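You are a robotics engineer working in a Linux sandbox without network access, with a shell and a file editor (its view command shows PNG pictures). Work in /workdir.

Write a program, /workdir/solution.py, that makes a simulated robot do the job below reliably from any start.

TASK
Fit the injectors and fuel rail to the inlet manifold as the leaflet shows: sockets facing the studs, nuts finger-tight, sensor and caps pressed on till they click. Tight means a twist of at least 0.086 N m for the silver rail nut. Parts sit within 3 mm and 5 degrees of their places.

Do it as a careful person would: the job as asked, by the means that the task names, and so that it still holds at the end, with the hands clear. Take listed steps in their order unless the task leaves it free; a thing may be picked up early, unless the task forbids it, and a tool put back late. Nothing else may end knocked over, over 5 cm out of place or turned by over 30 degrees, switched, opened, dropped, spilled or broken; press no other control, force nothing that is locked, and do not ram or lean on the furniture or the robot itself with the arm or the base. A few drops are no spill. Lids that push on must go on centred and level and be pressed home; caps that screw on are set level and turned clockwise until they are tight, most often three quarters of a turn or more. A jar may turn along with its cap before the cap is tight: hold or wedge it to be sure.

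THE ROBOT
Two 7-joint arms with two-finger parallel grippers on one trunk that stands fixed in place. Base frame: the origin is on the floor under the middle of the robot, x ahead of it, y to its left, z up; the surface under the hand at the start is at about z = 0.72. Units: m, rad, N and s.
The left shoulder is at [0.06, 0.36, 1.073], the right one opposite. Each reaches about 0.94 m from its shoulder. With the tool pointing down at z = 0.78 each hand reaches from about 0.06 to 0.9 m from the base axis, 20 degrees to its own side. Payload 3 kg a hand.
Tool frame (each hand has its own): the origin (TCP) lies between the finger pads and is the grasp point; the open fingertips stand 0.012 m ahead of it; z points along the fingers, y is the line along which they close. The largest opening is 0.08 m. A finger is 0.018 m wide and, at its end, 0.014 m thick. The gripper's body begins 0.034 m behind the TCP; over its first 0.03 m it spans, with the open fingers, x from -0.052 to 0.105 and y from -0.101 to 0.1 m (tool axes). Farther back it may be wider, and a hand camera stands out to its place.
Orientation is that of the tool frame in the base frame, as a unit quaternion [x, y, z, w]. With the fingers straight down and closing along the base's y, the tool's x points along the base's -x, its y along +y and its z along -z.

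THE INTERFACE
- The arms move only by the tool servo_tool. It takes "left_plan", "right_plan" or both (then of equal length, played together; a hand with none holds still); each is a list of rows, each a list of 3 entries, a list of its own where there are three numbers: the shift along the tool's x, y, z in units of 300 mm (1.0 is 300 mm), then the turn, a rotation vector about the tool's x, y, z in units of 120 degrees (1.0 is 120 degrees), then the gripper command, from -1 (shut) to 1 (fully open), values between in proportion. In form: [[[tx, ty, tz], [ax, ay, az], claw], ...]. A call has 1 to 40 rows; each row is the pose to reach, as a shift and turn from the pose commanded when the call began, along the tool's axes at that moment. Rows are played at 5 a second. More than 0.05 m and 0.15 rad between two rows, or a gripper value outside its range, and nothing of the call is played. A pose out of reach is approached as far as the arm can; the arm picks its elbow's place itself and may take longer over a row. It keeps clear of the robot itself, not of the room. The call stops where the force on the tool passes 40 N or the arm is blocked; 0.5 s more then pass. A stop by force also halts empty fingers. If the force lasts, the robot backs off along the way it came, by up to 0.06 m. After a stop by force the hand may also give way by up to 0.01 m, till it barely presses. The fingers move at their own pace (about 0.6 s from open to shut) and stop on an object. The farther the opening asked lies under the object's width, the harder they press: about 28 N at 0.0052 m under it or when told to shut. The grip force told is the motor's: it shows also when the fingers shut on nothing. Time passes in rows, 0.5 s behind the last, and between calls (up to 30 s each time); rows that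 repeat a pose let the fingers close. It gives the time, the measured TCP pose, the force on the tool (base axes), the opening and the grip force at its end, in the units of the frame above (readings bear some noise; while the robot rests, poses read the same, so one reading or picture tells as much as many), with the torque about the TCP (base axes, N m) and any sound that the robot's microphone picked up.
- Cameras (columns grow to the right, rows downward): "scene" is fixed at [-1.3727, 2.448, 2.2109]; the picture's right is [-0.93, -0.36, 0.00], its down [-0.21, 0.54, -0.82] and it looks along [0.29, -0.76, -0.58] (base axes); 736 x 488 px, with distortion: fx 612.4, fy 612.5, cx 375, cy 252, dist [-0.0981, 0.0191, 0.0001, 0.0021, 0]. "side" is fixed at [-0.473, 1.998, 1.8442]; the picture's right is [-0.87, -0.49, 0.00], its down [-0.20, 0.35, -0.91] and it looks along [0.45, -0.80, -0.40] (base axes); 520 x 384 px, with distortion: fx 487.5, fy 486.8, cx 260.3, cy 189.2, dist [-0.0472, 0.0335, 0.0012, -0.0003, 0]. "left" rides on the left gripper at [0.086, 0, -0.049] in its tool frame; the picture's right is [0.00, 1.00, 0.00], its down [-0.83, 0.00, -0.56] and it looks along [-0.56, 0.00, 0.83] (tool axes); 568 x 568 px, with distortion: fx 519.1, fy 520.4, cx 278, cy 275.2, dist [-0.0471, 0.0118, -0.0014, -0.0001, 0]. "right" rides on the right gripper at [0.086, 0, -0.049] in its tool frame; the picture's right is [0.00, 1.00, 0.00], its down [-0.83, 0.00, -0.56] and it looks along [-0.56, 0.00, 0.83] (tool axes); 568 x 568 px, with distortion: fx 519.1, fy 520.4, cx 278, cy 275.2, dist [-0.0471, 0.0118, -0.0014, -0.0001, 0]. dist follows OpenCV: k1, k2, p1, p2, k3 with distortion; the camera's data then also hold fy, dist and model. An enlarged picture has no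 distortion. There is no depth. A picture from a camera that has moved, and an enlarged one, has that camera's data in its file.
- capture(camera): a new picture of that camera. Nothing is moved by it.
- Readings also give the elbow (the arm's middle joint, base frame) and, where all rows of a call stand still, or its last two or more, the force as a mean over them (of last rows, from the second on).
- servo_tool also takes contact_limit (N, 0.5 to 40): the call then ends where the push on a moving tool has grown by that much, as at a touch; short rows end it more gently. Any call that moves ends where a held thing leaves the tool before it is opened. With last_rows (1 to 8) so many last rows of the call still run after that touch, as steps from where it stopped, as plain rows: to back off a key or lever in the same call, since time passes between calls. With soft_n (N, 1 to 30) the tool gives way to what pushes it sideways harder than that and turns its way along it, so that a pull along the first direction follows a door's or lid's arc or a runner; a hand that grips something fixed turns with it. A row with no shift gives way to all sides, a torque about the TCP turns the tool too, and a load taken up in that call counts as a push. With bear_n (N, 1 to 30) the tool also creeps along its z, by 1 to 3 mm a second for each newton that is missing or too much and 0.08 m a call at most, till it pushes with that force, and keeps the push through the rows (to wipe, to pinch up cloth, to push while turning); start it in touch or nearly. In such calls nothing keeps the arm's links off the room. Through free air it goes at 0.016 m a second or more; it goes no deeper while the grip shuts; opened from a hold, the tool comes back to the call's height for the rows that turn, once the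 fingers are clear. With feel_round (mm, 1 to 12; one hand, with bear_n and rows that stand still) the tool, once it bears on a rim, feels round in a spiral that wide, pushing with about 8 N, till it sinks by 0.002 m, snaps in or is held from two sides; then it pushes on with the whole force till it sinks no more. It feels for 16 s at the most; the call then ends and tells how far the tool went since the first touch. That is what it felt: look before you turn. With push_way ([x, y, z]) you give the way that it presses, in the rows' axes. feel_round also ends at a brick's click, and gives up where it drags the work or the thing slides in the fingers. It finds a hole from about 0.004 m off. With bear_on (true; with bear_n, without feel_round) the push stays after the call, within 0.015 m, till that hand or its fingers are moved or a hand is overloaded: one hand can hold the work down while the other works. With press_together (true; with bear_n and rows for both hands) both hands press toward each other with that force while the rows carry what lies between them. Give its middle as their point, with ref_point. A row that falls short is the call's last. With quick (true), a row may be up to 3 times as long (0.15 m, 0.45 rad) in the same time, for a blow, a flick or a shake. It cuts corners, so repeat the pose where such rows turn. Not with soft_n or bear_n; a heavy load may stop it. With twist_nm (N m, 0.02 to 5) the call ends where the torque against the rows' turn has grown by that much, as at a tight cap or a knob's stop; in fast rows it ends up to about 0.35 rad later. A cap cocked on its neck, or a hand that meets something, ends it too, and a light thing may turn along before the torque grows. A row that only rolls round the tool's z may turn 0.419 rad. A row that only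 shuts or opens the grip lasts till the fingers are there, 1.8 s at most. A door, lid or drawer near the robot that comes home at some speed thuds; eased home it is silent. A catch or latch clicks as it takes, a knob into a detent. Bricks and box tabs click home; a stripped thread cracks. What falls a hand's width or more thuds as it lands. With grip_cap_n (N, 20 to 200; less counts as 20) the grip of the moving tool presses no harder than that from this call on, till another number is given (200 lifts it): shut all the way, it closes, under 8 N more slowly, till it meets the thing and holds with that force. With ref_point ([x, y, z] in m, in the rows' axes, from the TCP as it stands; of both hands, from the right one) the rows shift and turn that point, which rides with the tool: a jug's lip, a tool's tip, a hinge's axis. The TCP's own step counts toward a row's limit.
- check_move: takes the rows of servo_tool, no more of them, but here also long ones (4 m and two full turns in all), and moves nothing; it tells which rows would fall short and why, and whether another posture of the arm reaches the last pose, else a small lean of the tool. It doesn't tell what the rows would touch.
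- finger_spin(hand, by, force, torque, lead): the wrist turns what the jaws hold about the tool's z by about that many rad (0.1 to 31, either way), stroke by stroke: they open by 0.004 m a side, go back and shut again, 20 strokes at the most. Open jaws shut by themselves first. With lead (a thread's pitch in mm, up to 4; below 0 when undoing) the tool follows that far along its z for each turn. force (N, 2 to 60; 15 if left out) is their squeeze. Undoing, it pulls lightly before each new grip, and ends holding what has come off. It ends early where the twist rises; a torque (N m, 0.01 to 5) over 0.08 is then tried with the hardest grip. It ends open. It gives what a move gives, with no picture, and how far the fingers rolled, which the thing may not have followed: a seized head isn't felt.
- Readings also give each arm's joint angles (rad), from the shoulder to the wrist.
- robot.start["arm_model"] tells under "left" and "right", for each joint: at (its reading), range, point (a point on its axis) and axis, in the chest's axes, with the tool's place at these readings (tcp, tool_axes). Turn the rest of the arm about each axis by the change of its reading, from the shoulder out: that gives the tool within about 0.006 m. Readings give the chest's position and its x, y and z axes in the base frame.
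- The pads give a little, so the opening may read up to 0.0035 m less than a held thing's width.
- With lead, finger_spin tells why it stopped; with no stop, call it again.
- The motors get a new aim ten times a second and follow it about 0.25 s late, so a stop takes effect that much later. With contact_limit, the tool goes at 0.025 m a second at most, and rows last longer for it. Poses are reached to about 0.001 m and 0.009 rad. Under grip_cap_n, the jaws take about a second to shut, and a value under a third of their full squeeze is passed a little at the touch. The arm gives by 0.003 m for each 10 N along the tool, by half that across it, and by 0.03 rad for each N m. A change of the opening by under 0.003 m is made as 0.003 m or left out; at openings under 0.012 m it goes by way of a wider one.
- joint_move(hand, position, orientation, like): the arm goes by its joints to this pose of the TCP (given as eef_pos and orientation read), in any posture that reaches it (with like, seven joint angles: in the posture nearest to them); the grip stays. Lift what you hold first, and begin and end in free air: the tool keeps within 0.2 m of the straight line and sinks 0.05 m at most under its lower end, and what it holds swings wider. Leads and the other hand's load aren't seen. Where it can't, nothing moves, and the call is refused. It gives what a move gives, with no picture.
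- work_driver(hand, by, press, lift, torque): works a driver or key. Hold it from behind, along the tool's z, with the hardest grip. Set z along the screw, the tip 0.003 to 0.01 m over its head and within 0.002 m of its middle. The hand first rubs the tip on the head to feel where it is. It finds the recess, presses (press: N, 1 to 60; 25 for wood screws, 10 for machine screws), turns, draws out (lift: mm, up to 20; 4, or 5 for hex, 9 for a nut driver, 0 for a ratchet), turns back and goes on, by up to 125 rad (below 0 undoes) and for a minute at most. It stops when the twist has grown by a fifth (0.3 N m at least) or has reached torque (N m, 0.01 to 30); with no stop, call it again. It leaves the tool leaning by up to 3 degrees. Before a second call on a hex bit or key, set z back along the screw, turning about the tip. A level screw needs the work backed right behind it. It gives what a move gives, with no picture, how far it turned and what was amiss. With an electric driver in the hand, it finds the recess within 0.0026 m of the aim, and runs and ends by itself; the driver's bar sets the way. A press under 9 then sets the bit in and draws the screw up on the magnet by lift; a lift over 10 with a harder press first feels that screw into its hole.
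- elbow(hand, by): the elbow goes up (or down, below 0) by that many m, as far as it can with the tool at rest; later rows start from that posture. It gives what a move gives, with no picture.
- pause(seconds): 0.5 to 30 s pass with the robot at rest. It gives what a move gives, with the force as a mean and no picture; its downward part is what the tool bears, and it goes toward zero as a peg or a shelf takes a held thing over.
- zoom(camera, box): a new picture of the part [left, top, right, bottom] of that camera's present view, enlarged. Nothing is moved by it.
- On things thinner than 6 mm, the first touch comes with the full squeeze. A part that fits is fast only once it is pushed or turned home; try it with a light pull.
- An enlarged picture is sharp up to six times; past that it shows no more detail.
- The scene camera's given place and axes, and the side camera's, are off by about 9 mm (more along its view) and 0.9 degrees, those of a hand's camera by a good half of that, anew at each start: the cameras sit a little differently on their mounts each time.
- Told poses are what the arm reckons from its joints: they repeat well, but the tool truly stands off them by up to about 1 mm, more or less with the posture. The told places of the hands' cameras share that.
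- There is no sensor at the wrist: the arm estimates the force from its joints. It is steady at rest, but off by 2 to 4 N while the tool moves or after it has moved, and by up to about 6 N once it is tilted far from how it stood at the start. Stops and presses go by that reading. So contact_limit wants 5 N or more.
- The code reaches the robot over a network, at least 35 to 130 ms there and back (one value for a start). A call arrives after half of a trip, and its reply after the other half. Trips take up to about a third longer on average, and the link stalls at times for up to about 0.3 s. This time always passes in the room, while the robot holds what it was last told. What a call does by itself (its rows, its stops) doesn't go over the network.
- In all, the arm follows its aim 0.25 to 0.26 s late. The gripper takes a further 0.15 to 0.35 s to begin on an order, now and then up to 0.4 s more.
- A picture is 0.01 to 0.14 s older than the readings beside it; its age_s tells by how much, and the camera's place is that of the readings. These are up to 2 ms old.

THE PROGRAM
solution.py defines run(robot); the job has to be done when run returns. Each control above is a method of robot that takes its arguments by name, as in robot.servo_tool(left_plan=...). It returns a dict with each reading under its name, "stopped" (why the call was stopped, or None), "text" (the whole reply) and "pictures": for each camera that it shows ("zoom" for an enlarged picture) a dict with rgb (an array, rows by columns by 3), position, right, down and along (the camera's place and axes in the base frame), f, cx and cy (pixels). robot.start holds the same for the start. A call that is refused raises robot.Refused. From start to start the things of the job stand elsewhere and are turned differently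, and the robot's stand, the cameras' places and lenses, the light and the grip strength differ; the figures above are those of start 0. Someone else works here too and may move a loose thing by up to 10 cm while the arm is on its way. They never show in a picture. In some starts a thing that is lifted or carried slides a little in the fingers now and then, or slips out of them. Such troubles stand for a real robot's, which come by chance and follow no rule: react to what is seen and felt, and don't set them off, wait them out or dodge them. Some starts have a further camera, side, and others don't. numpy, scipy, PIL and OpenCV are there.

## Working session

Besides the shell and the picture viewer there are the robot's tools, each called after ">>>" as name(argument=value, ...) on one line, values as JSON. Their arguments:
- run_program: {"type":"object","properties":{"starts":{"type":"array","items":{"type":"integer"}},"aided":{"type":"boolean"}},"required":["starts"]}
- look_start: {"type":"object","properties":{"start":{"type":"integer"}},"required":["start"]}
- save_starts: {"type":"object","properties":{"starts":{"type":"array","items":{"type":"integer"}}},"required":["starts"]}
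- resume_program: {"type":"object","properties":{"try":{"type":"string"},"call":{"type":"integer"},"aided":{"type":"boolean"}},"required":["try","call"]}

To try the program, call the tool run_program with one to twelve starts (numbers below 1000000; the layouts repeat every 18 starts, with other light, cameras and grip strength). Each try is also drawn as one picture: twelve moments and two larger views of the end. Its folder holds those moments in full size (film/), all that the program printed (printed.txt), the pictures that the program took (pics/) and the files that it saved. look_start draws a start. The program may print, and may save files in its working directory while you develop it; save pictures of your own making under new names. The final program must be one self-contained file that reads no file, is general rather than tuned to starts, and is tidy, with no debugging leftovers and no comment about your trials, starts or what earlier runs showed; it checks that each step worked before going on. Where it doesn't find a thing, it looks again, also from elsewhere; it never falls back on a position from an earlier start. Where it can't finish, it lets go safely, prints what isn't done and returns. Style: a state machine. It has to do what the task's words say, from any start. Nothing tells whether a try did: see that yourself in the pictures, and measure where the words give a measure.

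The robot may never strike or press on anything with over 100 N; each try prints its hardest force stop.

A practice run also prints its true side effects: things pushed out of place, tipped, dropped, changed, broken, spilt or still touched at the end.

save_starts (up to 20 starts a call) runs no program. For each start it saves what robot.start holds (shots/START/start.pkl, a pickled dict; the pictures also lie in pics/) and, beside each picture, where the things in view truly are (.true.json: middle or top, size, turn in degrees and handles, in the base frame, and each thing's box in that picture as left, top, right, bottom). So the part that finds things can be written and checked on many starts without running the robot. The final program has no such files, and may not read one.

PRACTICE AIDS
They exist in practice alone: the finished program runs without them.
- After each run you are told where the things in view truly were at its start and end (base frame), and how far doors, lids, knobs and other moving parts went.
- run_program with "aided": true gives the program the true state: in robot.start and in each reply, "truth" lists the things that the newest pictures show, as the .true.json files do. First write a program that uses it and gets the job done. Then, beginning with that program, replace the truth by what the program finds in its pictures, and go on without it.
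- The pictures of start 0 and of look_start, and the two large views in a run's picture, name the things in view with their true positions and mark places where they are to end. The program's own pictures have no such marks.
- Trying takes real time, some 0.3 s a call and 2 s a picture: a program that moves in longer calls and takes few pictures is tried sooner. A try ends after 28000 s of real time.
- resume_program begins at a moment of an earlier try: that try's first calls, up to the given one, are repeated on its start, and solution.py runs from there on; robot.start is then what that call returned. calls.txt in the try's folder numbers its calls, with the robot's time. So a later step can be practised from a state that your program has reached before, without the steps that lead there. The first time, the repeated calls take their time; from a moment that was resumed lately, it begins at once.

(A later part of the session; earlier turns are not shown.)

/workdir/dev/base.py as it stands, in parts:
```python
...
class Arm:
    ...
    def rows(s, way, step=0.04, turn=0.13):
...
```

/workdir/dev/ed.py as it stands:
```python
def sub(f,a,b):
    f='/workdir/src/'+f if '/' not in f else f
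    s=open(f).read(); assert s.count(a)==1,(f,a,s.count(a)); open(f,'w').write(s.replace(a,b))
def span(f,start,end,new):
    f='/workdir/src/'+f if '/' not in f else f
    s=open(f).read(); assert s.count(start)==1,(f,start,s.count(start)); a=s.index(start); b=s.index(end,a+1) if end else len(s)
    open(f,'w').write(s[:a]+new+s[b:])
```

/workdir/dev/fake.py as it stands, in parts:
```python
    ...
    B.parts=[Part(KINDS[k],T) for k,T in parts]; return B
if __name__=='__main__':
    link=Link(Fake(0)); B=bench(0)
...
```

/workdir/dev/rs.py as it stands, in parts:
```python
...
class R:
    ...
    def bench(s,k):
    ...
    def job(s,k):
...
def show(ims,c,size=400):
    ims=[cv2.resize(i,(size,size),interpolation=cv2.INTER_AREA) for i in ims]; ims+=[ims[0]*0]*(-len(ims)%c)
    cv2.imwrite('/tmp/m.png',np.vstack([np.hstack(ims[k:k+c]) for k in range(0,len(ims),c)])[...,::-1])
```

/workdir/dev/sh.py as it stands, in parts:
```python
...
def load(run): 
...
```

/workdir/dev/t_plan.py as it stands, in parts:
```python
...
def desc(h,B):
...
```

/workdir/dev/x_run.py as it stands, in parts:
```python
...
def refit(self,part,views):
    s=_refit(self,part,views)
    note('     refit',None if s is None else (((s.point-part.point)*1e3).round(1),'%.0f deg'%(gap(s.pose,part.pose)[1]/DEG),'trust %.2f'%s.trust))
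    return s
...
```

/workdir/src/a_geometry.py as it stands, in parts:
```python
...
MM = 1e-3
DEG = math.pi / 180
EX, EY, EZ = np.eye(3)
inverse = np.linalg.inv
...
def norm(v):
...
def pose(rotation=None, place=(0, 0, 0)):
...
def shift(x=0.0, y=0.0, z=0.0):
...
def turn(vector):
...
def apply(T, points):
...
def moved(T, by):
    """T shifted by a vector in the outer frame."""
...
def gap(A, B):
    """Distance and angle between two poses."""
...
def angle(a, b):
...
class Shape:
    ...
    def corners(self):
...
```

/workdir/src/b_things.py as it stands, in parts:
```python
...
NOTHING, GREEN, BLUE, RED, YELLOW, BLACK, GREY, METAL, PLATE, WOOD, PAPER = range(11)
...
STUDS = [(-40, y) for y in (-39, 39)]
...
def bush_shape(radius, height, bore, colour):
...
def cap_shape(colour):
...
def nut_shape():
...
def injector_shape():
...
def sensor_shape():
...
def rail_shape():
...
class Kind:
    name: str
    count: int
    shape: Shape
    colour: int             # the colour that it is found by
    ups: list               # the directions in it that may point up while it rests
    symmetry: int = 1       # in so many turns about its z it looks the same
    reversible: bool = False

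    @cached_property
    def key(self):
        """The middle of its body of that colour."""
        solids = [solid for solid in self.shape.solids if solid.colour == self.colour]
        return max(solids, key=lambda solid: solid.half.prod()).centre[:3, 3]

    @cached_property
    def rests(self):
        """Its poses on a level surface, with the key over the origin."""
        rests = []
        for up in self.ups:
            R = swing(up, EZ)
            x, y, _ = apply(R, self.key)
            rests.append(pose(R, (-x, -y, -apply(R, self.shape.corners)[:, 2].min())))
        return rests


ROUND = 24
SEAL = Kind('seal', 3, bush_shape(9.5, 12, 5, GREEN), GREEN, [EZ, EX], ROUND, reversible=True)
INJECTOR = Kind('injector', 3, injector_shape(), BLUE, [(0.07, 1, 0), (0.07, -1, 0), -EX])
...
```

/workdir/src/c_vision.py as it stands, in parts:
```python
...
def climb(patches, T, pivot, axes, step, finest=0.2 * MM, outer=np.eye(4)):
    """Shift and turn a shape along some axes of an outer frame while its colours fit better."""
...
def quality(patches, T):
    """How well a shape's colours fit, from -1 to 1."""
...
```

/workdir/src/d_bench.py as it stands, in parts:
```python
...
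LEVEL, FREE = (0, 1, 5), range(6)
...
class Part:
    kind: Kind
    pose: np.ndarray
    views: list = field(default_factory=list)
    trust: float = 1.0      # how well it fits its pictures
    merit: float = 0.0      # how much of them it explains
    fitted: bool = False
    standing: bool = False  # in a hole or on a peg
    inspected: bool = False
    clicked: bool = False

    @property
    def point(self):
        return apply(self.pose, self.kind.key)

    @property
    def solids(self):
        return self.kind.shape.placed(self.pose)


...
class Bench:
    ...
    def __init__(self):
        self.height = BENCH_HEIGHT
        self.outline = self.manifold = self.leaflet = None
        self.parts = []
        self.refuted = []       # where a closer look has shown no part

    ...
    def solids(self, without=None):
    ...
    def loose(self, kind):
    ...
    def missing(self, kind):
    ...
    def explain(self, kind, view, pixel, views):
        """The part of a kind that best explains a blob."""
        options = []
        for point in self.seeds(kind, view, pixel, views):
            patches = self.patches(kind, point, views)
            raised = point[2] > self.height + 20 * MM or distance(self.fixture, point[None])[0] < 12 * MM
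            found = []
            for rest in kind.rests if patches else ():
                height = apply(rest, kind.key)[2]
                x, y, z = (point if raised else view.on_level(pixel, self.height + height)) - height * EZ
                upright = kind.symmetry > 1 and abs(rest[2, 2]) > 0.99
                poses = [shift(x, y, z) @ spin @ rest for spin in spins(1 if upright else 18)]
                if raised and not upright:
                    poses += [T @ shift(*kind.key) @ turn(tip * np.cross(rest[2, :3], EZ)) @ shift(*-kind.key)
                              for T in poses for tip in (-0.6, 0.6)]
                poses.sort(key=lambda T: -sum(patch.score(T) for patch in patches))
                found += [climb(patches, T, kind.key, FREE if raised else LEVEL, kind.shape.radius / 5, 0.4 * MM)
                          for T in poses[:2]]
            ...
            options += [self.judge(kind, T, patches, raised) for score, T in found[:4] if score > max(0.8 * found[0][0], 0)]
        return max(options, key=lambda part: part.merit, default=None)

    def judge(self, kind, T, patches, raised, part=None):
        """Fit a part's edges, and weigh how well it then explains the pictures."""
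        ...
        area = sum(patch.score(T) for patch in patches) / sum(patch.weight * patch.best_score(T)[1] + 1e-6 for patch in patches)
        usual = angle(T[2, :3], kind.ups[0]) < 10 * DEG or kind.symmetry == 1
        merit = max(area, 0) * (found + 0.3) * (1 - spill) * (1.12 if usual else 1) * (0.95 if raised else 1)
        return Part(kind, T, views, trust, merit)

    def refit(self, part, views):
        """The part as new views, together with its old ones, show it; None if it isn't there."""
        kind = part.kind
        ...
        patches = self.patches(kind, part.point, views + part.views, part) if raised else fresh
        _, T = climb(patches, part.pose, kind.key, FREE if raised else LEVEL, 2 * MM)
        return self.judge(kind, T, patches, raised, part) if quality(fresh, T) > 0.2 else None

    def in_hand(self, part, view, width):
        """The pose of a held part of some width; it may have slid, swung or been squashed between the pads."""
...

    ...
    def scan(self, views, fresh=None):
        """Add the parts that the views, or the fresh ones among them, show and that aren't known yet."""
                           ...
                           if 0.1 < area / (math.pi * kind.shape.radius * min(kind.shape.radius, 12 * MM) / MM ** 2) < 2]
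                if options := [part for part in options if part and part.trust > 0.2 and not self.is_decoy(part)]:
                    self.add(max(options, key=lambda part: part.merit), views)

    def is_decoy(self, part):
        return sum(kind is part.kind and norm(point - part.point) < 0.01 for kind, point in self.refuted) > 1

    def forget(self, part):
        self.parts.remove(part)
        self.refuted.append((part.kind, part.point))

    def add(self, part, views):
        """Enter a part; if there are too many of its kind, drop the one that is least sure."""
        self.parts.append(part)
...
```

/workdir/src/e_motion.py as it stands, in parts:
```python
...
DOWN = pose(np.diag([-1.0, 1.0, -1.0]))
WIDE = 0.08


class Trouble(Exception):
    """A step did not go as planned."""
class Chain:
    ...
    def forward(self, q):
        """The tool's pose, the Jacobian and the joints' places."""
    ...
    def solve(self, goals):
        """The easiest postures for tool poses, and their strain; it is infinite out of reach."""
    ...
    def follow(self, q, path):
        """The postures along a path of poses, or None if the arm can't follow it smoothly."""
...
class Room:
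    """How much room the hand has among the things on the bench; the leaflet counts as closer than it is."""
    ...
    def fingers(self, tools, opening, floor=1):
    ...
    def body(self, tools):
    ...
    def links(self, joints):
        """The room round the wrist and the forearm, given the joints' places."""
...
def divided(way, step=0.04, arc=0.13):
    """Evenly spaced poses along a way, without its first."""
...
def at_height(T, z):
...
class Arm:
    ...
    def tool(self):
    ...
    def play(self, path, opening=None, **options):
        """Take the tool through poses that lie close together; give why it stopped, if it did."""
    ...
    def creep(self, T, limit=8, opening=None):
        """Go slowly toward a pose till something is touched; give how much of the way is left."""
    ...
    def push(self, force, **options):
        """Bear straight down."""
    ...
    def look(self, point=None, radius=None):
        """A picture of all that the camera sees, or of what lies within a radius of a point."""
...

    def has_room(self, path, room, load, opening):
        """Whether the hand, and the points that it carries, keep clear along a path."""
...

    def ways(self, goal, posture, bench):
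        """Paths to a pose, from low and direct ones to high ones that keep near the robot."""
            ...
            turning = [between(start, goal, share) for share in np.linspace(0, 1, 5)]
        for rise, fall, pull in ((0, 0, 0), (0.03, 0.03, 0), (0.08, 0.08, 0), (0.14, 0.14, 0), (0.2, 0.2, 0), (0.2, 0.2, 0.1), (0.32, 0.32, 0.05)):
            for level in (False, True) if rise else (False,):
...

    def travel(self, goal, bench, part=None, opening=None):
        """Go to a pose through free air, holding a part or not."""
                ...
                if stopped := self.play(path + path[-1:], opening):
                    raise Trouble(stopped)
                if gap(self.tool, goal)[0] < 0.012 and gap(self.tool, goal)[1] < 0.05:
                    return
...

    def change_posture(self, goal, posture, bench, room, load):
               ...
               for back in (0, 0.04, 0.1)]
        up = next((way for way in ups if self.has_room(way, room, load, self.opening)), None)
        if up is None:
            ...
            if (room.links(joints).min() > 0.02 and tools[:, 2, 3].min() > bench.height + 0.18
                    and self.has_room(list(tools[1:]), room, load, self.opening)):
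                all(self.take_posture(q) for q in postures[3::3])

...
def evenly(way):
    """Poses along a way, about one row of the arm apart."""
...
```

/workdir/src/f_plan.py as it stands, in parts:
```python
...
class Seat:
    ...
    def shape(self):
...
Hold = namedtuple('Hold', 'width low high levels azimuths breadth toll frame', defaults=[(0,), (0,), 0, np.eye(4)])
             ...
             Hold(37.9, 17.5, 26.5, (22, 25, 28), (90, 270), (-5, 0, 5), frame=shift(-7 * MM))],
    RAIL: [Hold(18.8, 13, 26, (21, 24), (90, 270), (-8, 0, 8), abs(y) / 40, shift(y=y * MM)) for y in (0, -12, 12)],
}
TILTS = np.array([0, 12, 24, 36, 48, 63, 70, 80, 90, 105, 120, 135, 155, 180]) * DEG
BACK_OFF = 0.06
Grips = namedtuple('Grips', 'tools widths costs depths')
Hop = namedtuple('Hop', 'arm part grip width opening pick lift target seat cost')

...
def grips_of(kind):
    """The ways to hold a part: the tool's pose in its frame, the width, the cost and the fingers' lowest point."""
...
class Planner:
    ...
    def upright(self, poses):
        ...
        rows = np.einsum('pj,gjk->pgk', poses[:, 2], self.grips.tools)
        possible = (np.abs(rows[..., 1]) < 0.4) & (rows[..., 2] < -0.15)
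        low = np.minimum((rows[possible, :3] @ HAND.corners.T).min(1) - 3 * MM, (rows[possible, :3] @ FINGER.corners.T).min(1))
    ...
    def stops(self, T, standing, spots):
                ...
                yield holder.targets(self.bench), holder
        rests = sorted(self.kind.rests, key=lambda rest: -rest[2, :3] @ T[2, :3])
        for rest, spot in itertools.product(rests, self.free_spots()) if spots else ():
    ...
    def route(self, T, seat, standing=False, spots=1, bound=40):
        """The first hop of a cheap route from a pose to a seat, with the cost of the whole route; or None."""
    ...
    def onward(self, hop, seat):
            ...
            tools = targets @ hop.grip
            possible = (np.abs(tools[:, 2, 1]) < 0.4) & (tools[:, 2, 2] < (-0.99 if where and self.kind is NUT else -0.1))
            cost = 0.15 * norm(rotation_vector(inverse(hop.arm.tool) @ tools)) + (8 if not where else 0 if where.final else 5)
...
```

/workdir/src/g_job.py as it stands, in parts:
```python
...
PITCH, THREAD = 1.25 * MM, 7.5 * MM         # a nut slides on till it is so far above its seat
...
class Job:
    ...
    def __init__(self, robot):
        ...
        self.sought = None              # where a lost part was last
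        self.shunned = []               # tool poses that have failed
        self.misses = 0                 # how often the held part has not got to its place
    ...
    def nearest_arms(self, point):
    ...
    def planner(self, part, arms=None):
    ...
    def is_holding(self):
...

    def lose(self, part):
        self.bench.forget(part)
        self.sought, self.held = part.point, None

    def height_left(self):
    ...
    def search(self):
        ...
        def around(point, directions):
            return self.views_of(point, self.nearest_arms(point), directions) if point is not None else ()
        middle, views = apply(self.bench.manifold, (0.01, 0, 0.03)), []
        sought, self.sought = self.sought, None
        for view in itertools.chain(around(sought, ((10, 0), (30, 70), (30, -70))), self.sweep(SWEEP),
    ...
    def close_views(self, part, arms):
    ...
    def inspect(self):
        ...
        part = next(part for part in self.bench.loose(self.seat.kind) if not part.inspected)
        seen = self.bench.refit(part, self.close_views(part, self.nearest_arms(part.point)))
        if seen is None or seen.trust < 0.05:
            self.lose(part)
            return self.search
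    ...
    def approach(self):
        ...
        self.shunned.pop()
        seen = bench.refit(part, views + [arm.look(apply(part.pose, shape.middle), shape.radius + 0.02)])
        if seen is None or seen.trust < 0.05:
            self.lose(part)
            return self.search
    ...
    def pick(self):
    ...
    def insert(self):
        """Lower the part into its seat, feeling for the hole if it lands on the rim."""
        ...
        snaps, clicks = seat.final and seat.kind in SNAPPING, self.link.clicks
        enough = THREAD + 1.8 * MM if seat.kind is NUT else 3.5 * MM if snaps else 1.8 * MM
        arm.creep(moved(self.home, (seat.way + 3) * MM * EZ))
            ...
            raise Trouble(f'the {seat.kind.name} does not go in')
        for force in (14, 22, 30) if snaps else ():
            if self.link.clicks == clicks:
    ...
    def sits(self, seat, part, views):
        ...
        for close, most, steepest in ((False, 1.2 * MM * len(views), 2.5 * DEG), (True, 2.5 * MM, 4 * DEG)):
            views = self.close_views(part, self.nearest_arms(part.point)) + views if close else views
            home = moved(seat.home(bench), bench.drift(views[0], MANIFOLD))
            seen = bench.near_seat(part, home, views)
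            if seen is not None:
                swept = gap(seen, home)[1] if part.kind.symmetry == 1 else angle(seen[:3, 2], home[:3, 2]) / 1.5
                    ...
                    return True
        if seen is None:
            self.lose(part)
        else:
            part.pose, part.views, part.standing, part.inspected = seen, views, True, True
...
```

```bash
cd /workdir/dev && ./cl.sh 017_start39 90 96; cat > /tmp/t.py <<'EOF'
import sys; sys.path.insert(0,'/workdir/dev')
from rs import *
for run,k in (('017_start40',46),('017_start40',65),('017_start52',18)):
    r=R(run); job=r.job(k); hop=job.hop; arm=hop.arm; B=job.bench; goal=hop.pick@shift(z=-BACK_OFF); room=Room(B)
    (q,),(s,)=arm.chain.solve(goal[None]); print(run,k,'tool',arm.tool[:3,3],arm.joints,'goal',goal[:3,3],goal[:3,2],goal[:3,1],q,s)
    for path in list(arm.ways(goal,q,B))[::3]:
        tools=np.array(divided([arm.tool,*path],0.012,0.08)); clear=np.minimum(room.fingers(tools,hop.opening),room.body(tools))
        qq=arm.chain.follow(arm.joints,path)
        print('  ',len(path),arm.has_room(path,room,None,hop.opening),(clear[-14:]*1e3).round(), None if qq is None else (qq[-1],room.links(arm.chain.forward(qq)[2]).min().round(3)))
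EOF
python3 /tmp/t.py
```

```text
90 carry zoom {'camera': 'left', 'box': [48.8909, 155.7070, 461.1839, 568.0]} 1.35 times; it has an f, cx and cy of its own
91 insert  {'left_plan': 3, 'contact_limit': 8} t: 169.8 [0.6023, 0.3483, 0.8079] [4.3, -2.2, -0.4] 0.0293
92 insert  {'left_plan': 6, 'contact_limit': 7} t: 171.8 [0.603, 0.3484, 0.7833] [3.8, -2.6, 1.0] 0.0293 stopped in row 6 (left hand): the force on the tool changed by as much as was asked; the commanded pose now lies on the row's line, as far along 
93 insert  {'left_plan': 1, 'contact_limit': 13} t: 172.9 [0.6026, 0.3482, 0.7831] [3.4, -2.9, 1.0] 0.0293 stopped in row 1 (left hand): the force on the tool changed by as much as was asked; the commanded pose now lies on the row's line, as far alon
94 insert  {'left_plan': 6, 'bear_n': 10, , 'feel_round': 4} t: 181.8 [0.5994, 0.351, 0.7832] [3.7, -4.4, 1.5] 0.0293 the left tool went since the first touch: [-0.003, 0.0027, 0.0] stopped in row 6 (left hand): it sank and bears again, or is held fr
95 insert  {'left_plan': 1, 'contact_limit': 8} t: 182.8 [0.5993, 0.351, 0.7832] [3.5, -3.9, 0.9] 0.0293 stopped in row 1 (left hand): the force on the tool changed by as much as was asked; the commanded pose now lies on the row's line, as far along 
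96 recover  {'left_plan': 9, 'contact_limit': 15} t: 185.1 [0.5995, 0.3513, 0.8227] [3.9, -4.0, -0.6] 0.0293
017_start40 46 tool [0.43 0.17 1.  ] [-1.14  1.17  1.9   2.46 -1.16  1.62 -3.32] goal [0.43 0.17 0.8 ] [ 0.06  0.18 -0.98] [-1.   -0.03 -0.07] [ 1.63  0.52 -0.93  2.59  0.69  0.38  1.7 ] 0.528315304397478
   6 False [30. 30. 30. 30. 30. 30. 30. 29. 22. 16.  9.  8.  8.  8.] (array([-0.98,  1.22,  1.35,  2.5 , -1.61,  1.33, -3.17]), np.float64(0.035))
   6 False [30. 30. 30. 30. 30. 30. 30. 29. 21. 15.  9.  8.  8.  8.] (array([-0.98,  1.22,  1.35,  2.5 , -1.61,  1.33, -3.17]), np.float64(0.035))
   6 False [30. 30. 30. 30. 30. 30. 30. 29. 21. 15.  9.  8.  8.  8.] (array([-0.98,  1.22,  1.35,  2.5 , -1.61,  1.33, -3.17]), np.float64(0.035))
   11 False [30. 30. 30. 30. 30. 30. 30. 30. 24. 17. 10.  9.  8.  8.] (array([-0.97,  1.21,  1.35,  2.5 , -1.61,  1.32, -3.17]), np.float64(0.035))
   14 False [30. 30. 30. 30. 30. 30. 30. 29. 22. 17. 10.  9.  8.  8.] (array([-0.97,  1.21,  1.34,  2.5 , -1.61,  1.32, -3.17]), np.float64(0.035))
017_start40 65 tool [0.43 0.17 1.  ] [-1.14  1.17  1.9   2.46 -1.16  1.62 -3.31] goal [0.43 0.17 0.8 ] [ 0.06  0.18 -0.98] [-1.   -0.03 -0.07] [ 1.63  0.52 -0.93  2.59  0.69  0.38  1.7 ] 0.5287811422209722
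   6 False [30. 30. 30. 30. 30. 30. 30. 29. 22. 16.  9.  9.  8.  8.] (array([-0.98,  1.22,  1.35,  2.5 , -1.61,  1.33, -3.17]), np.float64(0.035))
   6 False [30. 30. 30. 30. 30. 30. 30. 29. 21. 15.  9.  8.  8.  8.] (array([-0.98,  1.22,  1.35,  2.5 , -1.61,  1.33, -3.17]), np.float64(0.035))
   6 False [30. 30. 30. 30. 30. 30. 30. 29. 21. 15.  9.  8.  8.  8.] (array([-0.98,  1.22,  1.35,  2.5 , -1.61,  1.33, -3.17]), np.float64(0.035))
   11 False [30. 30. 30. 30. 30. 30. 30. 30. 24. 17. 10.  9.  8.  8.] (array([-0.97,  1.21,  1.35,  2.5 , -1.61,  1.32, -3.17]), np.float64(0.035))
   14 False [30. 30. 30. 30. 30. 30. 30. 29. 22. 17. 10.  9.  8.  8.] (array([-0.97,  1.21,  1.35,  2.5 , -1.61,  1.32, -3.17]), np.float64(0.035))
017_start52 18 tool [0.62 0.43 1.  ] [ 0.03  0.13 -0.15  2.1   0.03  0.91  1.22] goal [0.79 0.43 0.8 ] [-0. -0. -1.] [-0.98  0.21  0.  ] [-0.03  0.93 -0.09  1.36  0.09  0.86  1.22] 0.07396514240066666
   7 False [30. 30. 30. 30. 29. 22. 17. 12. 10. 10.  9. 10.  9. 10.] (array([-0.01,  0.93, -0.11,  1.36,  0.11,  0.86,  1.21]), np.float64(0.035))
   8 False [30. 30. 30. 26. 19. 12.  9.  9.  9.  9.  9.  9.  9. 10.] (array([-0.01,  0.93, -0.11,  1.36,  0.11,  0.86,  1.21]), np.float64(0.035))
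   10 False [17. 14. 11.  9.  9.  9.  9.  9.  9.  9.  9.  9. 10. 10.] (array([-0.01,  0.93, -0.11,  1.36,  0.11,  0.86,  1.21]), np.float64(0.035))
   11 False [15. 12. 10.  9.  9.  9.  9.  9.  9.  9.  9.  9. 10. 10.] (array([-0.01,  0.93, -0.11,  1.36,  0.12,  0.86,  1.21]), np.float64(0.035))
   16 False [16. 13. 10.  9.  9.  9.  9.  9.  9.  9.  9.  9.  9. 10.] (array([-0.01,  0.93, -0.11,  1.36,  0.12,  0.86,  1.2 ]), np.float64(0.035))
```

```bash
cd /workdir && PYTHONPATH=dev python3 - <<'EOF'
from ed import *
B='b_things.py'
sub(B,'''    symmetry: int = 1       # in so many turns about its z it looks the same
''','''    usual: int = 1          # so many of the first of those are the usual ones,
    steady: int = 3         # and so many are fit to put it down in
    symmetry: int = 1       # in so many turns about its z it looks the same
''')
span(B,"SEAL = Kind(","KINDS =",'''SEAL = Kind('seal', 3, bush_shape(9.5, 12, 5, GREEN), GREEN, [EZ, EX], symmetry=ROUND, reversible=True)
INJECTOR = Kind('injector', 3, injector_shape(), BLUE, [(0.07, 1, 0), (0.07, -1, 0), -EX, (0.95, 0, 0.32)], 2, 2)
SPACER = Kind('spacer', 2, bush_shape(8.5, 30, 4.6, BLACK), BLACK, [EZ, EX], symmetry=ROUND, reversible=True)
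RAIL = Kind('fuel rail', 1, rail_shape(), YELLOW, [EZ, (-1, 0, -0.07), (0.52, 0, 0.85), (0, -0.065, -1)], 1, 2)
NUT = Kind('rail nut', 2, nut_shape(), METAL, [EZ, -EZ, (0, 1, -0.21)], symmetry=6)
RED_CAP = Kind('red cap', 1, cap_shape(RED), RED, [EZ, -EZ, EX], symmetry=ROUND)
YELLOW_CAP = Kind('yellow cap', 1, cap_shape(YELLOW), YELLOW, [EZ, -EZ, EX], symmetry=ROUND)
SENSOR = Kind('air sensor', 1, sensor_shape(), BLACK, [EY, -EY, -EX, -EZ, (0.64, 0, 0.76)], 2, 4)
''')
D='d_bench.py'
sub(D,"    merit: float = 0.0      # how much of them it explains\n","    merit: float = 0.0      # how much of them it explains\n    sharp: float = 0.0      # the share of its edges that they show\n")
sub(D,"        usual = angle(T[2, :3], kind.ups[0]) < 10 * DEG or kind.symmetry == 1\n","        usual = any(angle(T[2, :3], up) < 12 * DEG for up in kind.ups[:kind.usual])\n")
sub(D,"return Part(kind, T, views, trust, merit)","return Part(kind, T, views, trust, merit, found)")
sub(D,"        return max(options, key=lambda part: part.merit, default=None)","        return max((part for part in options if not self.is_decoy(part)), key=lambda part: part.merit, default=None)")
sub(D,"if part and part.trust > 0.2 and not self.is_decoy(part)]","if part and part.trust > 0.2]")
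span(D,"        _, T = climb(patches, part.pose, kind.key, FREE if raised","    def in_hand",'''        starts = part.pose, climb(patches, part.pose, kind.key, FREE if raised else LEVEL, 2 * MM)[1]
        seen = max((self.judge(kind, T, patches, raised, part) for T in starts), key=lambda seen: seen.sharp)
        return seen if seen.sharp > 0.3 and quality(fresh, seen.pose) > -0.05 else None

''')
span(D,"    def is_decoy","    def add(",'''    def is_decoy(self, part):
        return sum(other.kind is part.kind and norm(other.point - part.point) < 0.01
                   and angle(other.pose[2, :3], part.pose[2, :3]) < 15 * DEG for other in self.refuted) > 1

    def forget(self, part):
        self.parts.remove(part)
        self.refuted.append(Part(part.kind, part.pose))

''')
sub(D,"self.refuted = []       # where a closer look has shown no part","self.refuted = []       # parts that a closer look has not borne out")
F='f_plan.py'
sub(F,"possible = (np.abs(rows[..., 1]) < 0.4)","possible = (np.abs(rows[..., 1]) < ROLL)")
sub(F,"possible = (np.abs(tools[:, 2, 1]) < 0.4)","possible = (np.abs(tools[:, 2, 1]) < ROLL)")
sub(F,"BACK_OFF = 0.06\n","BACK_OFF = 0.06\nROLL = 0.56             # how steeply the line that the fingers close along may slope\n")
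sub(F,"sorted(self.kind.rests, key","sorted(self.kind.rests[:self.kind.steady], key")
sub(F,"shift(y=y * MM)) for y in (0, -12, 12)],","""shift(y=y * MM)) for y in (0, -12, 12)]
          + [Hold(21, 0.5, 10, (2, 4), (0, 180), toll=4)]
          + [Hold(20, 20, 50, (38, 44), (0, 180), toll=4, frame=shift(0, y * MM, 26 * MM) @ turn(-90 * DEG * EY)) for _, y in STUDS],""")
E='e_motion.py'
span(E,"    def has_room(","    def ways(",'''    def berth(self, path, room, load, opening):
        """The least room that the hand, and the points it carries, have along a path, but for its tight ends."""
        tools = np.array(divided([self.tool, *path], 0.012, 0.08))
        clear = np.minimum(room.fingers(tools, opening), room.body(tools))
        if load is not None:
            clear = np.minimum(clear, room.around(tools, load))
        leaving = 0.25 * norm(tools[:, :3, 3] - self.tool[:3, 3]) + min(clear[0], 4 * MM)
        arriving = 0.25 * norm(tools[:, :3, 3] - tools[-1, :3, 3]) + np.clip(clear[-1], 1 * MM, 4 * MM)
        return clear[clear < np.minimum(leaving, arriving) - 2 * MM].min(initial=AMPLE)

''')
span(E,"        for rise, fall, pull in","    def travel(",'''        for rise, pull, level, back in [(0, 0, False, 0)] + [(*lift, level, back) for back in (0, 0.06)
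                                                             for lift in LIFTS for level in (False, True)]:
            first, last = start @ shift(z=-back), goal @ shift(z=-back)
            top = max(first[2, 3], last[2, 3], bench.height + rise + 0.08)
            A, B = (at_height(T, top if level else min(T[2, 3] + rise, top)) for T in (first, last))
            middle = [pose(R, A[:3, 3] + share * (B[:3, 3] - A[:3, 3]) - pull * math.sin(math.pi * share) * EX)
                      for R, share in zip(turning[1:4], (0.25, 0.5, 0.75))]
            way = [start, first, A, *middle, B, last, goal]
            yield evenly([T for T, before in zip(way, [None] + way) if before is None or sum(gap(T, before)) > 1e-4])

    def best_way(self, goal, posture, bench, room, load, opening):
        """The path to a pose that has most room and leaves the arm most at ease, with its cost."""
        options = []
        for path in self.ways(goal, posture, bench):
            berth = self.berth(path, room, load, opening)
            postures = self.chain.follow(self.joints, path) if berth > 3 * MM else None
            if postures is not None and room.links(self.chain.forward(postures)[2]).min() > 0:
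                strain = self.chain.strain(postures[-1:])[0]
                options.append((strain + 3 * (1 - berth / AMPLE) ** 2, strain, berth, path))
                if sum(option[2] == AMPLE for option in options) > 3 * (strain > self.chain.strain(posture[None])[0] + 0.5):
                    break
        return min(options, key=lambda option: option[0], default=(np.inf, np.inf, 0, None))[1:]

''')
span(E,"            options = []\n            for path in self.ways(goal, posture, bench):\n                postures = self.chain.follow(self.joints, path) if self.has_room","                    raise Trouble(stopped)\n                if gap",'''            reached, berth, path = self.best_way(goal, posture, bench, room, load, width)
            if reached - strain < leeway:
                path = path if berth > 8 * MM else divided([self.tool, *path], 0.02, 0.07)
                if stopped := self.play(path + path[-1:], opening):
''')
sub(E,"self.has_room(way, room, load, self.opening)), None)","self.berth(way, room, load, self.opening) > 4 * MM), None)")
sub(E,"self.has_room(list(tools[1:]), room, load, self.opening)):","self.berth(list(tools[1:]), room, load, self.opening) == AMPLE):")
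sub(E,"WIDE = 0.08\n","WIDE = 0.08\nAMPLE = 0.018           # room enough for a fast move\nLIFTS = [(0.03, 0), (0.08, 0), (0.14, 0), (0.2, 0), (0.2, 0.1), (0.32, 0.05)]       # up, and in toward the robot\n")
G='g_job.py'
span(G,"        enough = THREAD + 1.8","        for force in (14",'''        end = THREAD if seat.kind is NUT else 0
        lodged = end + (2.2 if seat.kind in (NUT, SEAL) else 4.5) * MM
        arm.creep(moved(self.home, (seat.way + 3) * MM * EZ))
        for limit in (7, 13):
            if self.height_left() > end + 1.5 * MM:
                arm.creep(moved(self.home, -2 * MM * EZ), limit)
        if self.height_left() > lodged:
            arm.push(10, feel_round=4)
        if self.height_left() > lodged:
            arm.creep(moved(arm.tool, -(self.height_left() + 2 * MM) * EZ), 8)
        if self.height_left() > lodged or not self.is_holding():
            raise Trouble(f'the {seat.kind.name} does not go in')
''')
sub(G,"        seen = self.bench.refit(part, self.close_views(part, self.nearest_arms(part.point)))\n        if seen is None or seen.trust < 0.05:\n            self.lose(part)","        views = self.close_views(part, self.nearest_arms(part.point))\n        seen = self.bench.refit(part, views)\n        if seen is None:\n            self.lose(part, views)")
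sub(G,"        seen = bench.refit(part, views + [arm.look(apply(part.pose, shape.middle), shape.radius + 0.02)])\n        if seen is None or seen.trust < 0.05:\n            self.lose(part)","        views.append(arm.look(apply(part.pose, shape.middle), shape.radius + 0.02))\n        seen = bench.refit(part, views)\n        if seen is None:\n            self.lose(part, views)")
sub(G,"    def lose(self, part):\n        self.bench.forget(part)\n        self.sought, self.held = part.point, None","    def lose(self, part, views=()):\n        self.bench.forget(part)\n        self.sought, self.clues, self.held = part.point, list(views), None")
sub(G,"        self.shunned = []               # tool","        self.clues = []                 # the views in which it was missed\n        self.shunned = []               # tool")
sub(G,"middle, views = apply(self.bench.manifold, (0.01, 0, 0.03)), []\n        sought, self.sought = self.sought, None","middle = apply(self.bench.manifold, (0.01, 0, 0.03))\n        sought, views, self.sought, self.clues = self.sought, self.clues, None, []")
sub(G,"        if seen is None:\n            self.lose(part)\n        else:","        if seen is None:\n            self.lose(part, views)\n        else:")
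X='/workdir/dev/x_run.py'
sub(X,"'trust %.2f'%s.trust","'sharp %.2f'%s.sharp")
EOF
cd dev; cat > /tmp/t.py <<'EOF'
import sys; sys.path.insert(0,'/workdir/dev')
from rs import *
for run,k in (('017_start40',46),('017_start52',18)):
    r=R(run); job=r.job(k); hop=job.hop; arm=hop.arm; B=job.bench; goal=hop.pick@shift(z=-BACK_OFF); room=Room(B); t=time.time()
    (q,),(s,)=arm.chain.solve(goal[None]); print(arm.best_way(goal,q,B,room,None,hop.opening)[:2],s,time.time()-t)
for run,k in (('017_start43',106),('017_start52',92),('017_start52',95)):
    r=R(run); B=r.bench(k); part=B.parts[r.S[k]['hop']['part']]; s=B.refit(part,[r.V[r.S[k+1]['pics']-1]]); print(s and (s.point,s.sharp))
r=R('017_start50'); job=r.job(105); B=job.bench; V=r.V[70:78]
for i,v in enumerate(V):
    B.scan(V[max(0,i-2):i+1],[v])
    if not B.missing(RAIL): break
p=B.loose(RAIL)[0]; print(i,apply(p.pose,RAIL.shape.middle),angle(p.pose[:3,2],EZ)/DEG,p.trust,p.sharp)
s=B.refit(p,r.V[78:80]); print(s.sharp,angle(s.pose[:3,2],EZ)/DEG); p.pose=s.pose
from t_plan import desc
seat=job.seat
print(len(grips_of(RAIL).tools))
h=job.planner(p).route(p.pose,seat); print(h and desc(h,B))
for rest in RAIL.rests:
  for yaw in (0.3,1.9):
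    p.pose=shift(0.5,-0.2,B.height)@turn(yaw*EZ)@rest; out=[]; t=time.time()
    for i in range(4):
        h=job.planner(p).route(p.pose,seat,spots=2)
        if not h: out.append('NONE'); break
        out.append(desc(h,B)+' w%.0f'%(h.width*1e3)); p.pose=h.target
        if h.seat: break
    print(rest[2,:3],out,round(time.time()-t,1))
EOF
python3 /tmp/t.py
```

```text
(np.float64(0.6393288193062787), np.float64(0.010325973753847046)) 0.528315304397478 0.7754495143890381
(np.float64(0.07370331734418833), np.float64(0.00984885822981596)) 0.07396514240066666 0.9981284141540527
(array([ 0.65, -0.41,  0.73]), np.float64(0.6871158524603196))
(array([ 0.46, -0.04,  0.73]), np.float64(0.6890766967166826))
(array([ 0.52, -0.05,  0.73]), np.float64(0.7263406355521903))
0 [ 0.77 -0.19  0.73] 31.45682439001816 0.7765918043000759 0.6921919959708539
0.5245378868762732 31.4568053179717
563
r SEAT c6.5 th30 pick1 tip22 m14 yaw180
[0. 0. 1.] ['l SEAT c1.2 th0 pick0 tip15 m14 yaw-90 w19'] 0.4
[0. 0. 1.] ['l SEAT c1.3 th0 pick0 tip15 m14 yaw-90 w19'] 0.4
[-1.    0.   -0.07] ['r SEAT c5.8 th20 pick74 tip18 m14 yaw-0 w20'] 0.2
[-1.    0.   -0.07] ['r SEAT c6.1 th20 pick74 tip18 m14 yaw-0 w20'] 0.3
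[0.52 0.   0.85] ['l SEAT c3.2 th0 pick31 tip15 m14 yaw-90 w19'] 0.2
[0.52 0.   0.85] ['r SEAT c3.7 th0 pick31 tip15 m14 yaw90 w19'] 0.2
[ 0.   -0.06 -1.  ] ['l spot[ 0.38 -0.12] c14.9 th170 pick11 tip30 m14 yaw180 w20', 'r SEAT c5.7 th20 pick74 tip18 m14 yaw-0 w20'] 1.7
[ 0.   -0.06 -1.  ] ['r spot[ 0.39 -0.11] c14.9 th153 pick27 tip29 m14 yaw135 w20', 'r SEAT c5.7 th20 pick74 tip18 m14 yaw-0 w20'] 1.9
```

```bash
cd /workdir/dev && cat > top.py <<'EOF'
from fake import *
COL={NOTHING:(0,0,0),GREEN:(0,160,0),BLUE:(40,80,255),RED:(220,0,0),YELLOW:(220,190,0),BLACK:(20,20,20),GREY:(130,130,130),METAL:(200,200,210),PLATE:(60,80,120),WOOD:(190,140,80),PAPER:(255,255,255),None:(255,0,255)}
def top(B,mid,half=0.2,size=440,extra=(),outline=()):
    im=np.full((size,size,3),(150,135,105),np.uint8); f=lambda P:((np.column_stack([-(P[:,1]-mid[1]),-(P[:,0]-mid[0])])/half+1)*size/2*16).astype(np.int32)
    for s in sorted(B.solids()+list(extra),key=lambda s:s.corners[:,2].max()):
        h=cv2.convexHull(f(s.corners)); cv2.fillConvexPoly(im,h,COL[s.colour],cv2.LINE_AA,4); cv2.polylines(im,[h],True,(0,0,0),1,cv2.LINE_AA,4)
    for s,c in outline: cv2.polylines(im,[cv2.convexHull(f(s.corners))],True,c,1,cv2.LINE_AA,4)
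    return im
def save(ims,c):
    ims=ims+[ims[0]*0]*(-len(ims)%c); cv2.imwrite('/tmp/m.png',np.vstack([np.hstack(ims[k:k+c]) for k in range(0,len(ims),c)])[...,::-1])
if __name__=='__main__':
    ims=[]
    for n,(x,y) in ((0,(-96,95)),(9,(0,160)),(5,(232,341)),(11,(0,0)),(12,(120,0)),(17,(0,0))):
        B=bench(n); im=top(B,apply(B.manifold,(x*MM,y*MM,0))); cv2.putText(im,str(n),(5,25),0,0.9,(255,255,255),2); ims.append(im)
        print(n,B.manifold[:2,3],[((apply(inverse(B.manifold),p.point)*1e3).round().tolist(),p.pose[:3,2].round(2).tolist(),p.pose[:3,0].round(2).tolist()) for p in B.loose(INJECTOR if n!=12 else SEAL)])
    save(ims,3)
EOF
python3 top.py
```

```text
0 [0.63 0.13] [([-96.0, 94.0, 9.0], [-0.33, 0.94, 0.0], [-0.94, -0.33, 0.07]), ([48.0, 158.0, 9.0], [1.0, 0.04, -0.0], [-0.04, 1.0, 0.07]), ([-149.0, 109.0, 9.0], [0.75, 0.67, -0.0], [-0.66, 0.74, 0.07])]
9 [ 0.63 -0.07] [([26.0, 161.0, 9.0], [-0.8, -0.6, -0.0], [0.6, -0.8, 0.07]), ([-125.0, 246.0, 9.0], [-0.51, 0.86, 0.0], [-0.86, -0.51, 0.07]), ([133.0, 376.0, 8.0], [0.17, -0.99, -0.0], [0.98, 0.17, 0.07])]
5 [ 0.68 -0.02] [([-149.0, 74.0, 8.0], [0.23, -0.97, -0.0], [0.97, 0.23, 0.07]), ([-180.0, 428.0, 9.0], [-0.64, 0.77, 0.0], [-0.77, -0.64, 0.07]), ([232.0, 341.0, 8.0], [0.48, -0.88, 0.0], [0.87, 0.48, 0.07])]
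11 [0.58 0.13] [([25.0, 55.0, 40.0], [0.07, 0.8, 0.6], [-0.97, 0.19, -0.14]), ([118.0, 305.0, 9.0], [-0.93, 0.38, -0.0], [-0.38, -0.92, 0.07])]
12 [0.63 0.13] [([89.0, 367.0, 6.0], [0.0, -0.0, 1.0], [0.91, -0.4, -0.0]), ([123.0, 56.0, 6.0], [0.0, 0.0, 1.0], [0.79, 0.62, -0.0]), ([-135.0, 403.0, 6.0], [0.0, 0.0, 1.0], [0.99, -0.17, -0.0])]
17 [ 0.58 -0.02] [([10.0, 27.0, 14.0], [0.99, 0.15, -0.01], [0.15, -0.99, 0.08]), ([169.0, 416.0, 9.0], [-0.58, -0.82, -0.0], [0.81, -0.58, 0.07]), ([136.0, 138.0, 9.0], [0.91, -0.42, 0.0], [0.42, 0.91, 0.07])]
```

View /tmp/m.png

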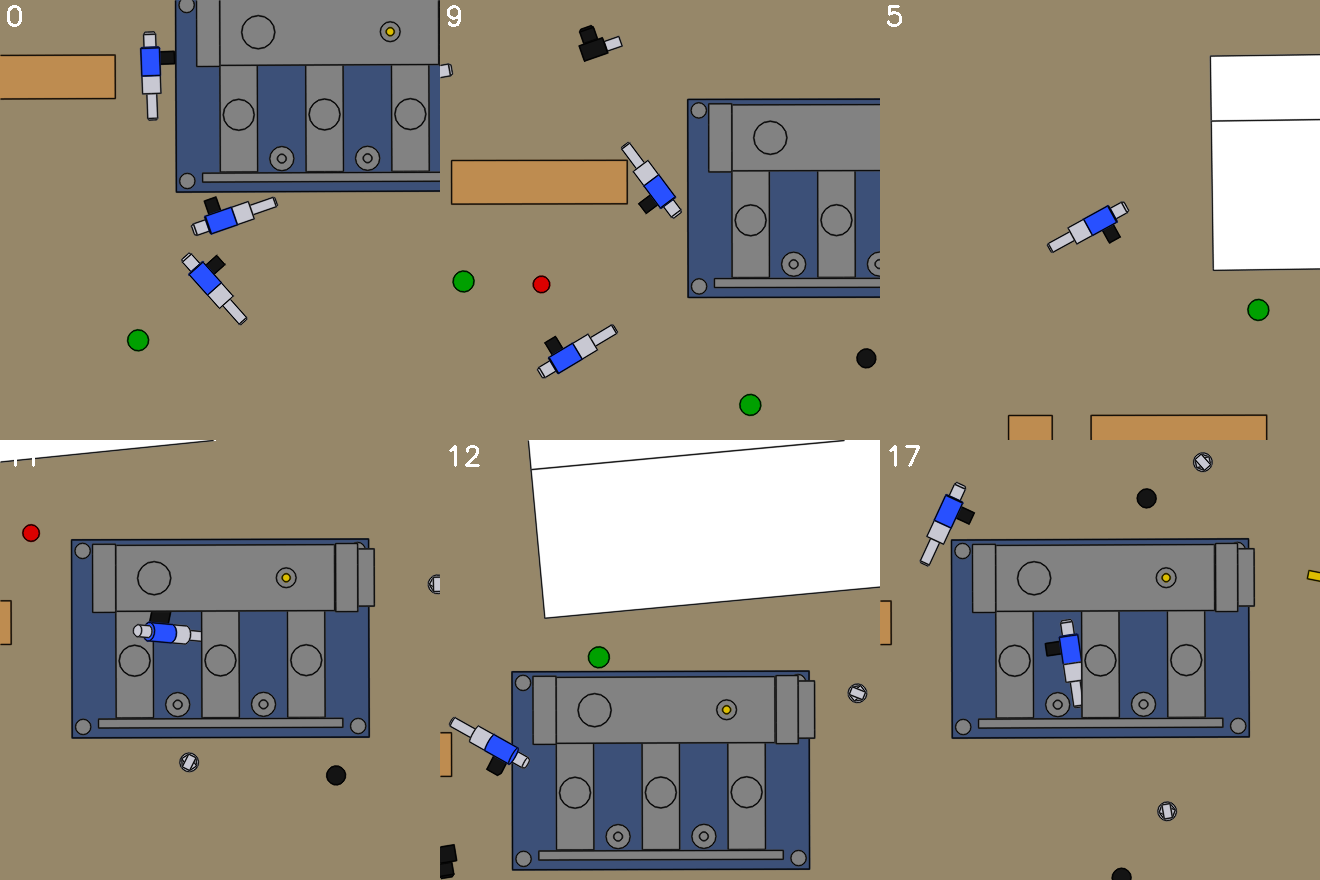

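```bash
cd /workdir/dev && python3 t_plan.py "[0,9,5,11,12,17]" q | cut -c1-200; cat t_dbg.py; for s in 11 17; do python3 - <<EOF
import json,glob
for f in glob.glob('/workdir/shots/$s/pics/*.true.json'):
    for t in json.load(open(f)):
        if 'fuel inj' in t['name']: print($s,f[-20:],{k:v for k,v in t.items() if k not in('size','name','box')})
EOF
done | sort -u -k3 | cut -c1-170
```

```text
fuel rail 563 0.4; injector 5046 2.3; seal 351 0.0; red cap 362 0.0; yellow cap 362 0.0; air sensor 1180 0.1; spacer 296 0.0; rail nut 282 0.0; 
== start 0 [0.63 0.13]
  injector [-96.  94.   9.] 2.4s l spot[ 0.43 -0.05] c16.6 th90 pick2 tip77 m5 yaw86 | l holder(35, 215) c5.5 th80 pick11 tip55 m14 yaw150 | l SEAT c0.8 th0 pick0 tip47 m14 yaw0
  injector [ 48. 158.   9.] 2.1s l spot[0.4  0.04] c13.0 th90 pick11 tip56 m14 yaw-139 | l holder(35, 215) c5.3 th80 pick11 tip55 m14 yaw150 | l SEAT c0.8 th0 pick0 tip53 m14 yaw0
  rail nut [ 182. -206.    7.] 0.5s r spot[0.46 0.  ] c6.7 th12 pick12 tip5 m14 yaw135 | r SEAT c1.5 th0 pick0 tip3 m14 yaw15
  air sens [149. 359.  11.] 1.5s l spot[ 0.5  -0.12] c10.5 th90 pick0 tip22 m14 yaw-0 | l holder(35, 405) c6.4 th63 pick27 tip24 m14 yaw120 | l SEAT c1.6 th0 pick0 tip18 m14 yaw-180
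== start 9 [ 0.63 -0.07]
  injector [ 26. 161.   9.] 0.4s NONE
  air sens [156. 221.  11.] 0.4s l holder(35, 405) c10.6 th70 pick20 tip27 m14 yaw60 | l SEAT c1.6 th0 pick0 tip18 m14 yaw-180
== start 5 [ 0.68 -0.02]
  injector [232. 341.   8.] 0.6s NONE
== start 11 [0.58 0.13]
  injector [25. 55. 40.] 0.6s NONE
  no injector
  rail nut [-93.  29.   7.] 0.4s r spot[ 0.49 -0.08] c7.0 th24 pick24 tip6 m14 yaw135 | l SEAT c1.4 th0 pick0 tip3 m14 yaw15
== start 12 [0.63 0.13]
  seal     [123.  56.   6.] 0.4s NONE
  injector [-126.   58.    9.] 0.9s l holder(35, 325) c11.0 th70 pick20 tip58 m8 yaw90 | l SEAT c0.4 th0 pick0 tip47 m14 yaw0
  injector [ 40. 145.  12.] 1.6s l spot[ 0.5  -0.05] c15.1 th90 pick12 tip38 m5 yaw41 | l holder(35, 215) c5.3 th80 pick11 tip55 m14 yaw150 | l SEAT c0.8 th0 pick0 tip47 m14 yaw0
  rail nut [  90. -179.    6.] 0.9s r spot[ 0.52 -0.08] c6.4 th12 pick12 tip5 m14 yaw-45 | l SEAT c1.3 th0 pick0 tip3 m14 yaw15
  air sens [-56. 198.  10.] 4.4s l spot[ 0.5  -0.12] c11.7 th90 pick0 tip25 m14 yaw-0 | l holder(35, 405) c6.4 th63 pick27 tip24 m14 yaw120 | l SEAT c1.6 th0 pick0 tip18 m14 yaw-180
== start 17 [ 0.58 -0.02]
  injector [10. 27. 14.] 1.2s NONE
  injector [136. 138.   9.] 5.3s l spot[0.37 0.12] c14.0 th90 pick8 tip77 m14 yaw-49 | r holder(35, 215) c6.2 th80 pick11 tip58 m14 yaw-180 | l SEAT c0.9 th0 pick0 tip50 m14 yaw-90
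  rail nut [180. -94.   7.] 0.5s r spot[0.43 0.  ] c6.4 th12 pick12 tip5 m14 yaw-0 | l SEAT c1.6 th0 pick0 tip3 m14 yaw0
from t_plan import *
n=int(sys.argv[1]); link=Link(Fake(n)); B=bench(n); arms=[Arm(link,s) for s in ('left','right')]
kind=eval(sys.argv[2]); at=np.array(eval(sys.argv[3]))
part=min(B.loose(kind),key=lambda p:norm(apply(inverse(B.manifold),p.point)[:2]*1e3-at)); P=Planner(B,arms,part); print((inverse(B.manifold)@part.pose)*[1,1,1,1e3])
poses=likenesses(kind,part.pose); cp=P.upright(poses); p,g=np.nonzero(cp); print('upright',len(g))
tools=poses[p]@P.grips.tools[g]; w=P.grips.widths[g]
body=P.room.body(tools); fin=P.room.fingers(tools,w+5*MM,floor=2); c,o,l=P.picks(part.pose,tools,w,False)
ef=[P.effort(a,tools) for a in arms]
hold=[h for h in HOLDERS if h.kind is kind]
cpl=P.upright(hold[0].home(B)@spins(12)).any(0) if hold else np.ones(len(P.grips.costs),bool)
k=np.argsort(-np.minimum(fin-1.2e-3,(body-3.5e-3)/2))[:int(sys.argv[4]) if len(sys.argv)>4 else 25]
for i in k:
    G=P.grips.tools[g[i]]; print(f"th{np.degrees(np.arccos(-G[2,2])):.0f} camup{int(G[2,0]>0)} yz{tools[i,2,1]:.2f} tip{apply(G,(0,0,.012))*1e3} gc{P.grips.costs[g[i]]:.1f} dep{P.grips.depths[g[i]]*1e3:.0f} body{body[i]*1e3:.1f} fin{fin[i]*1e3:.1f} c{c[i]:.1f} eff{ef[0][i]:.1f},{ef[1][i]:.1f} place{cpl[g[i]]}")Traceback (most recent call last):
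  File "<stdin>", line 4, in <module>
TypeError: string indices must be integers, not 'str'
Traceback (most recent call last):
  File "<stdin>", line 4, in <module>
TypeError: string indices must be integers, not 'str'
```

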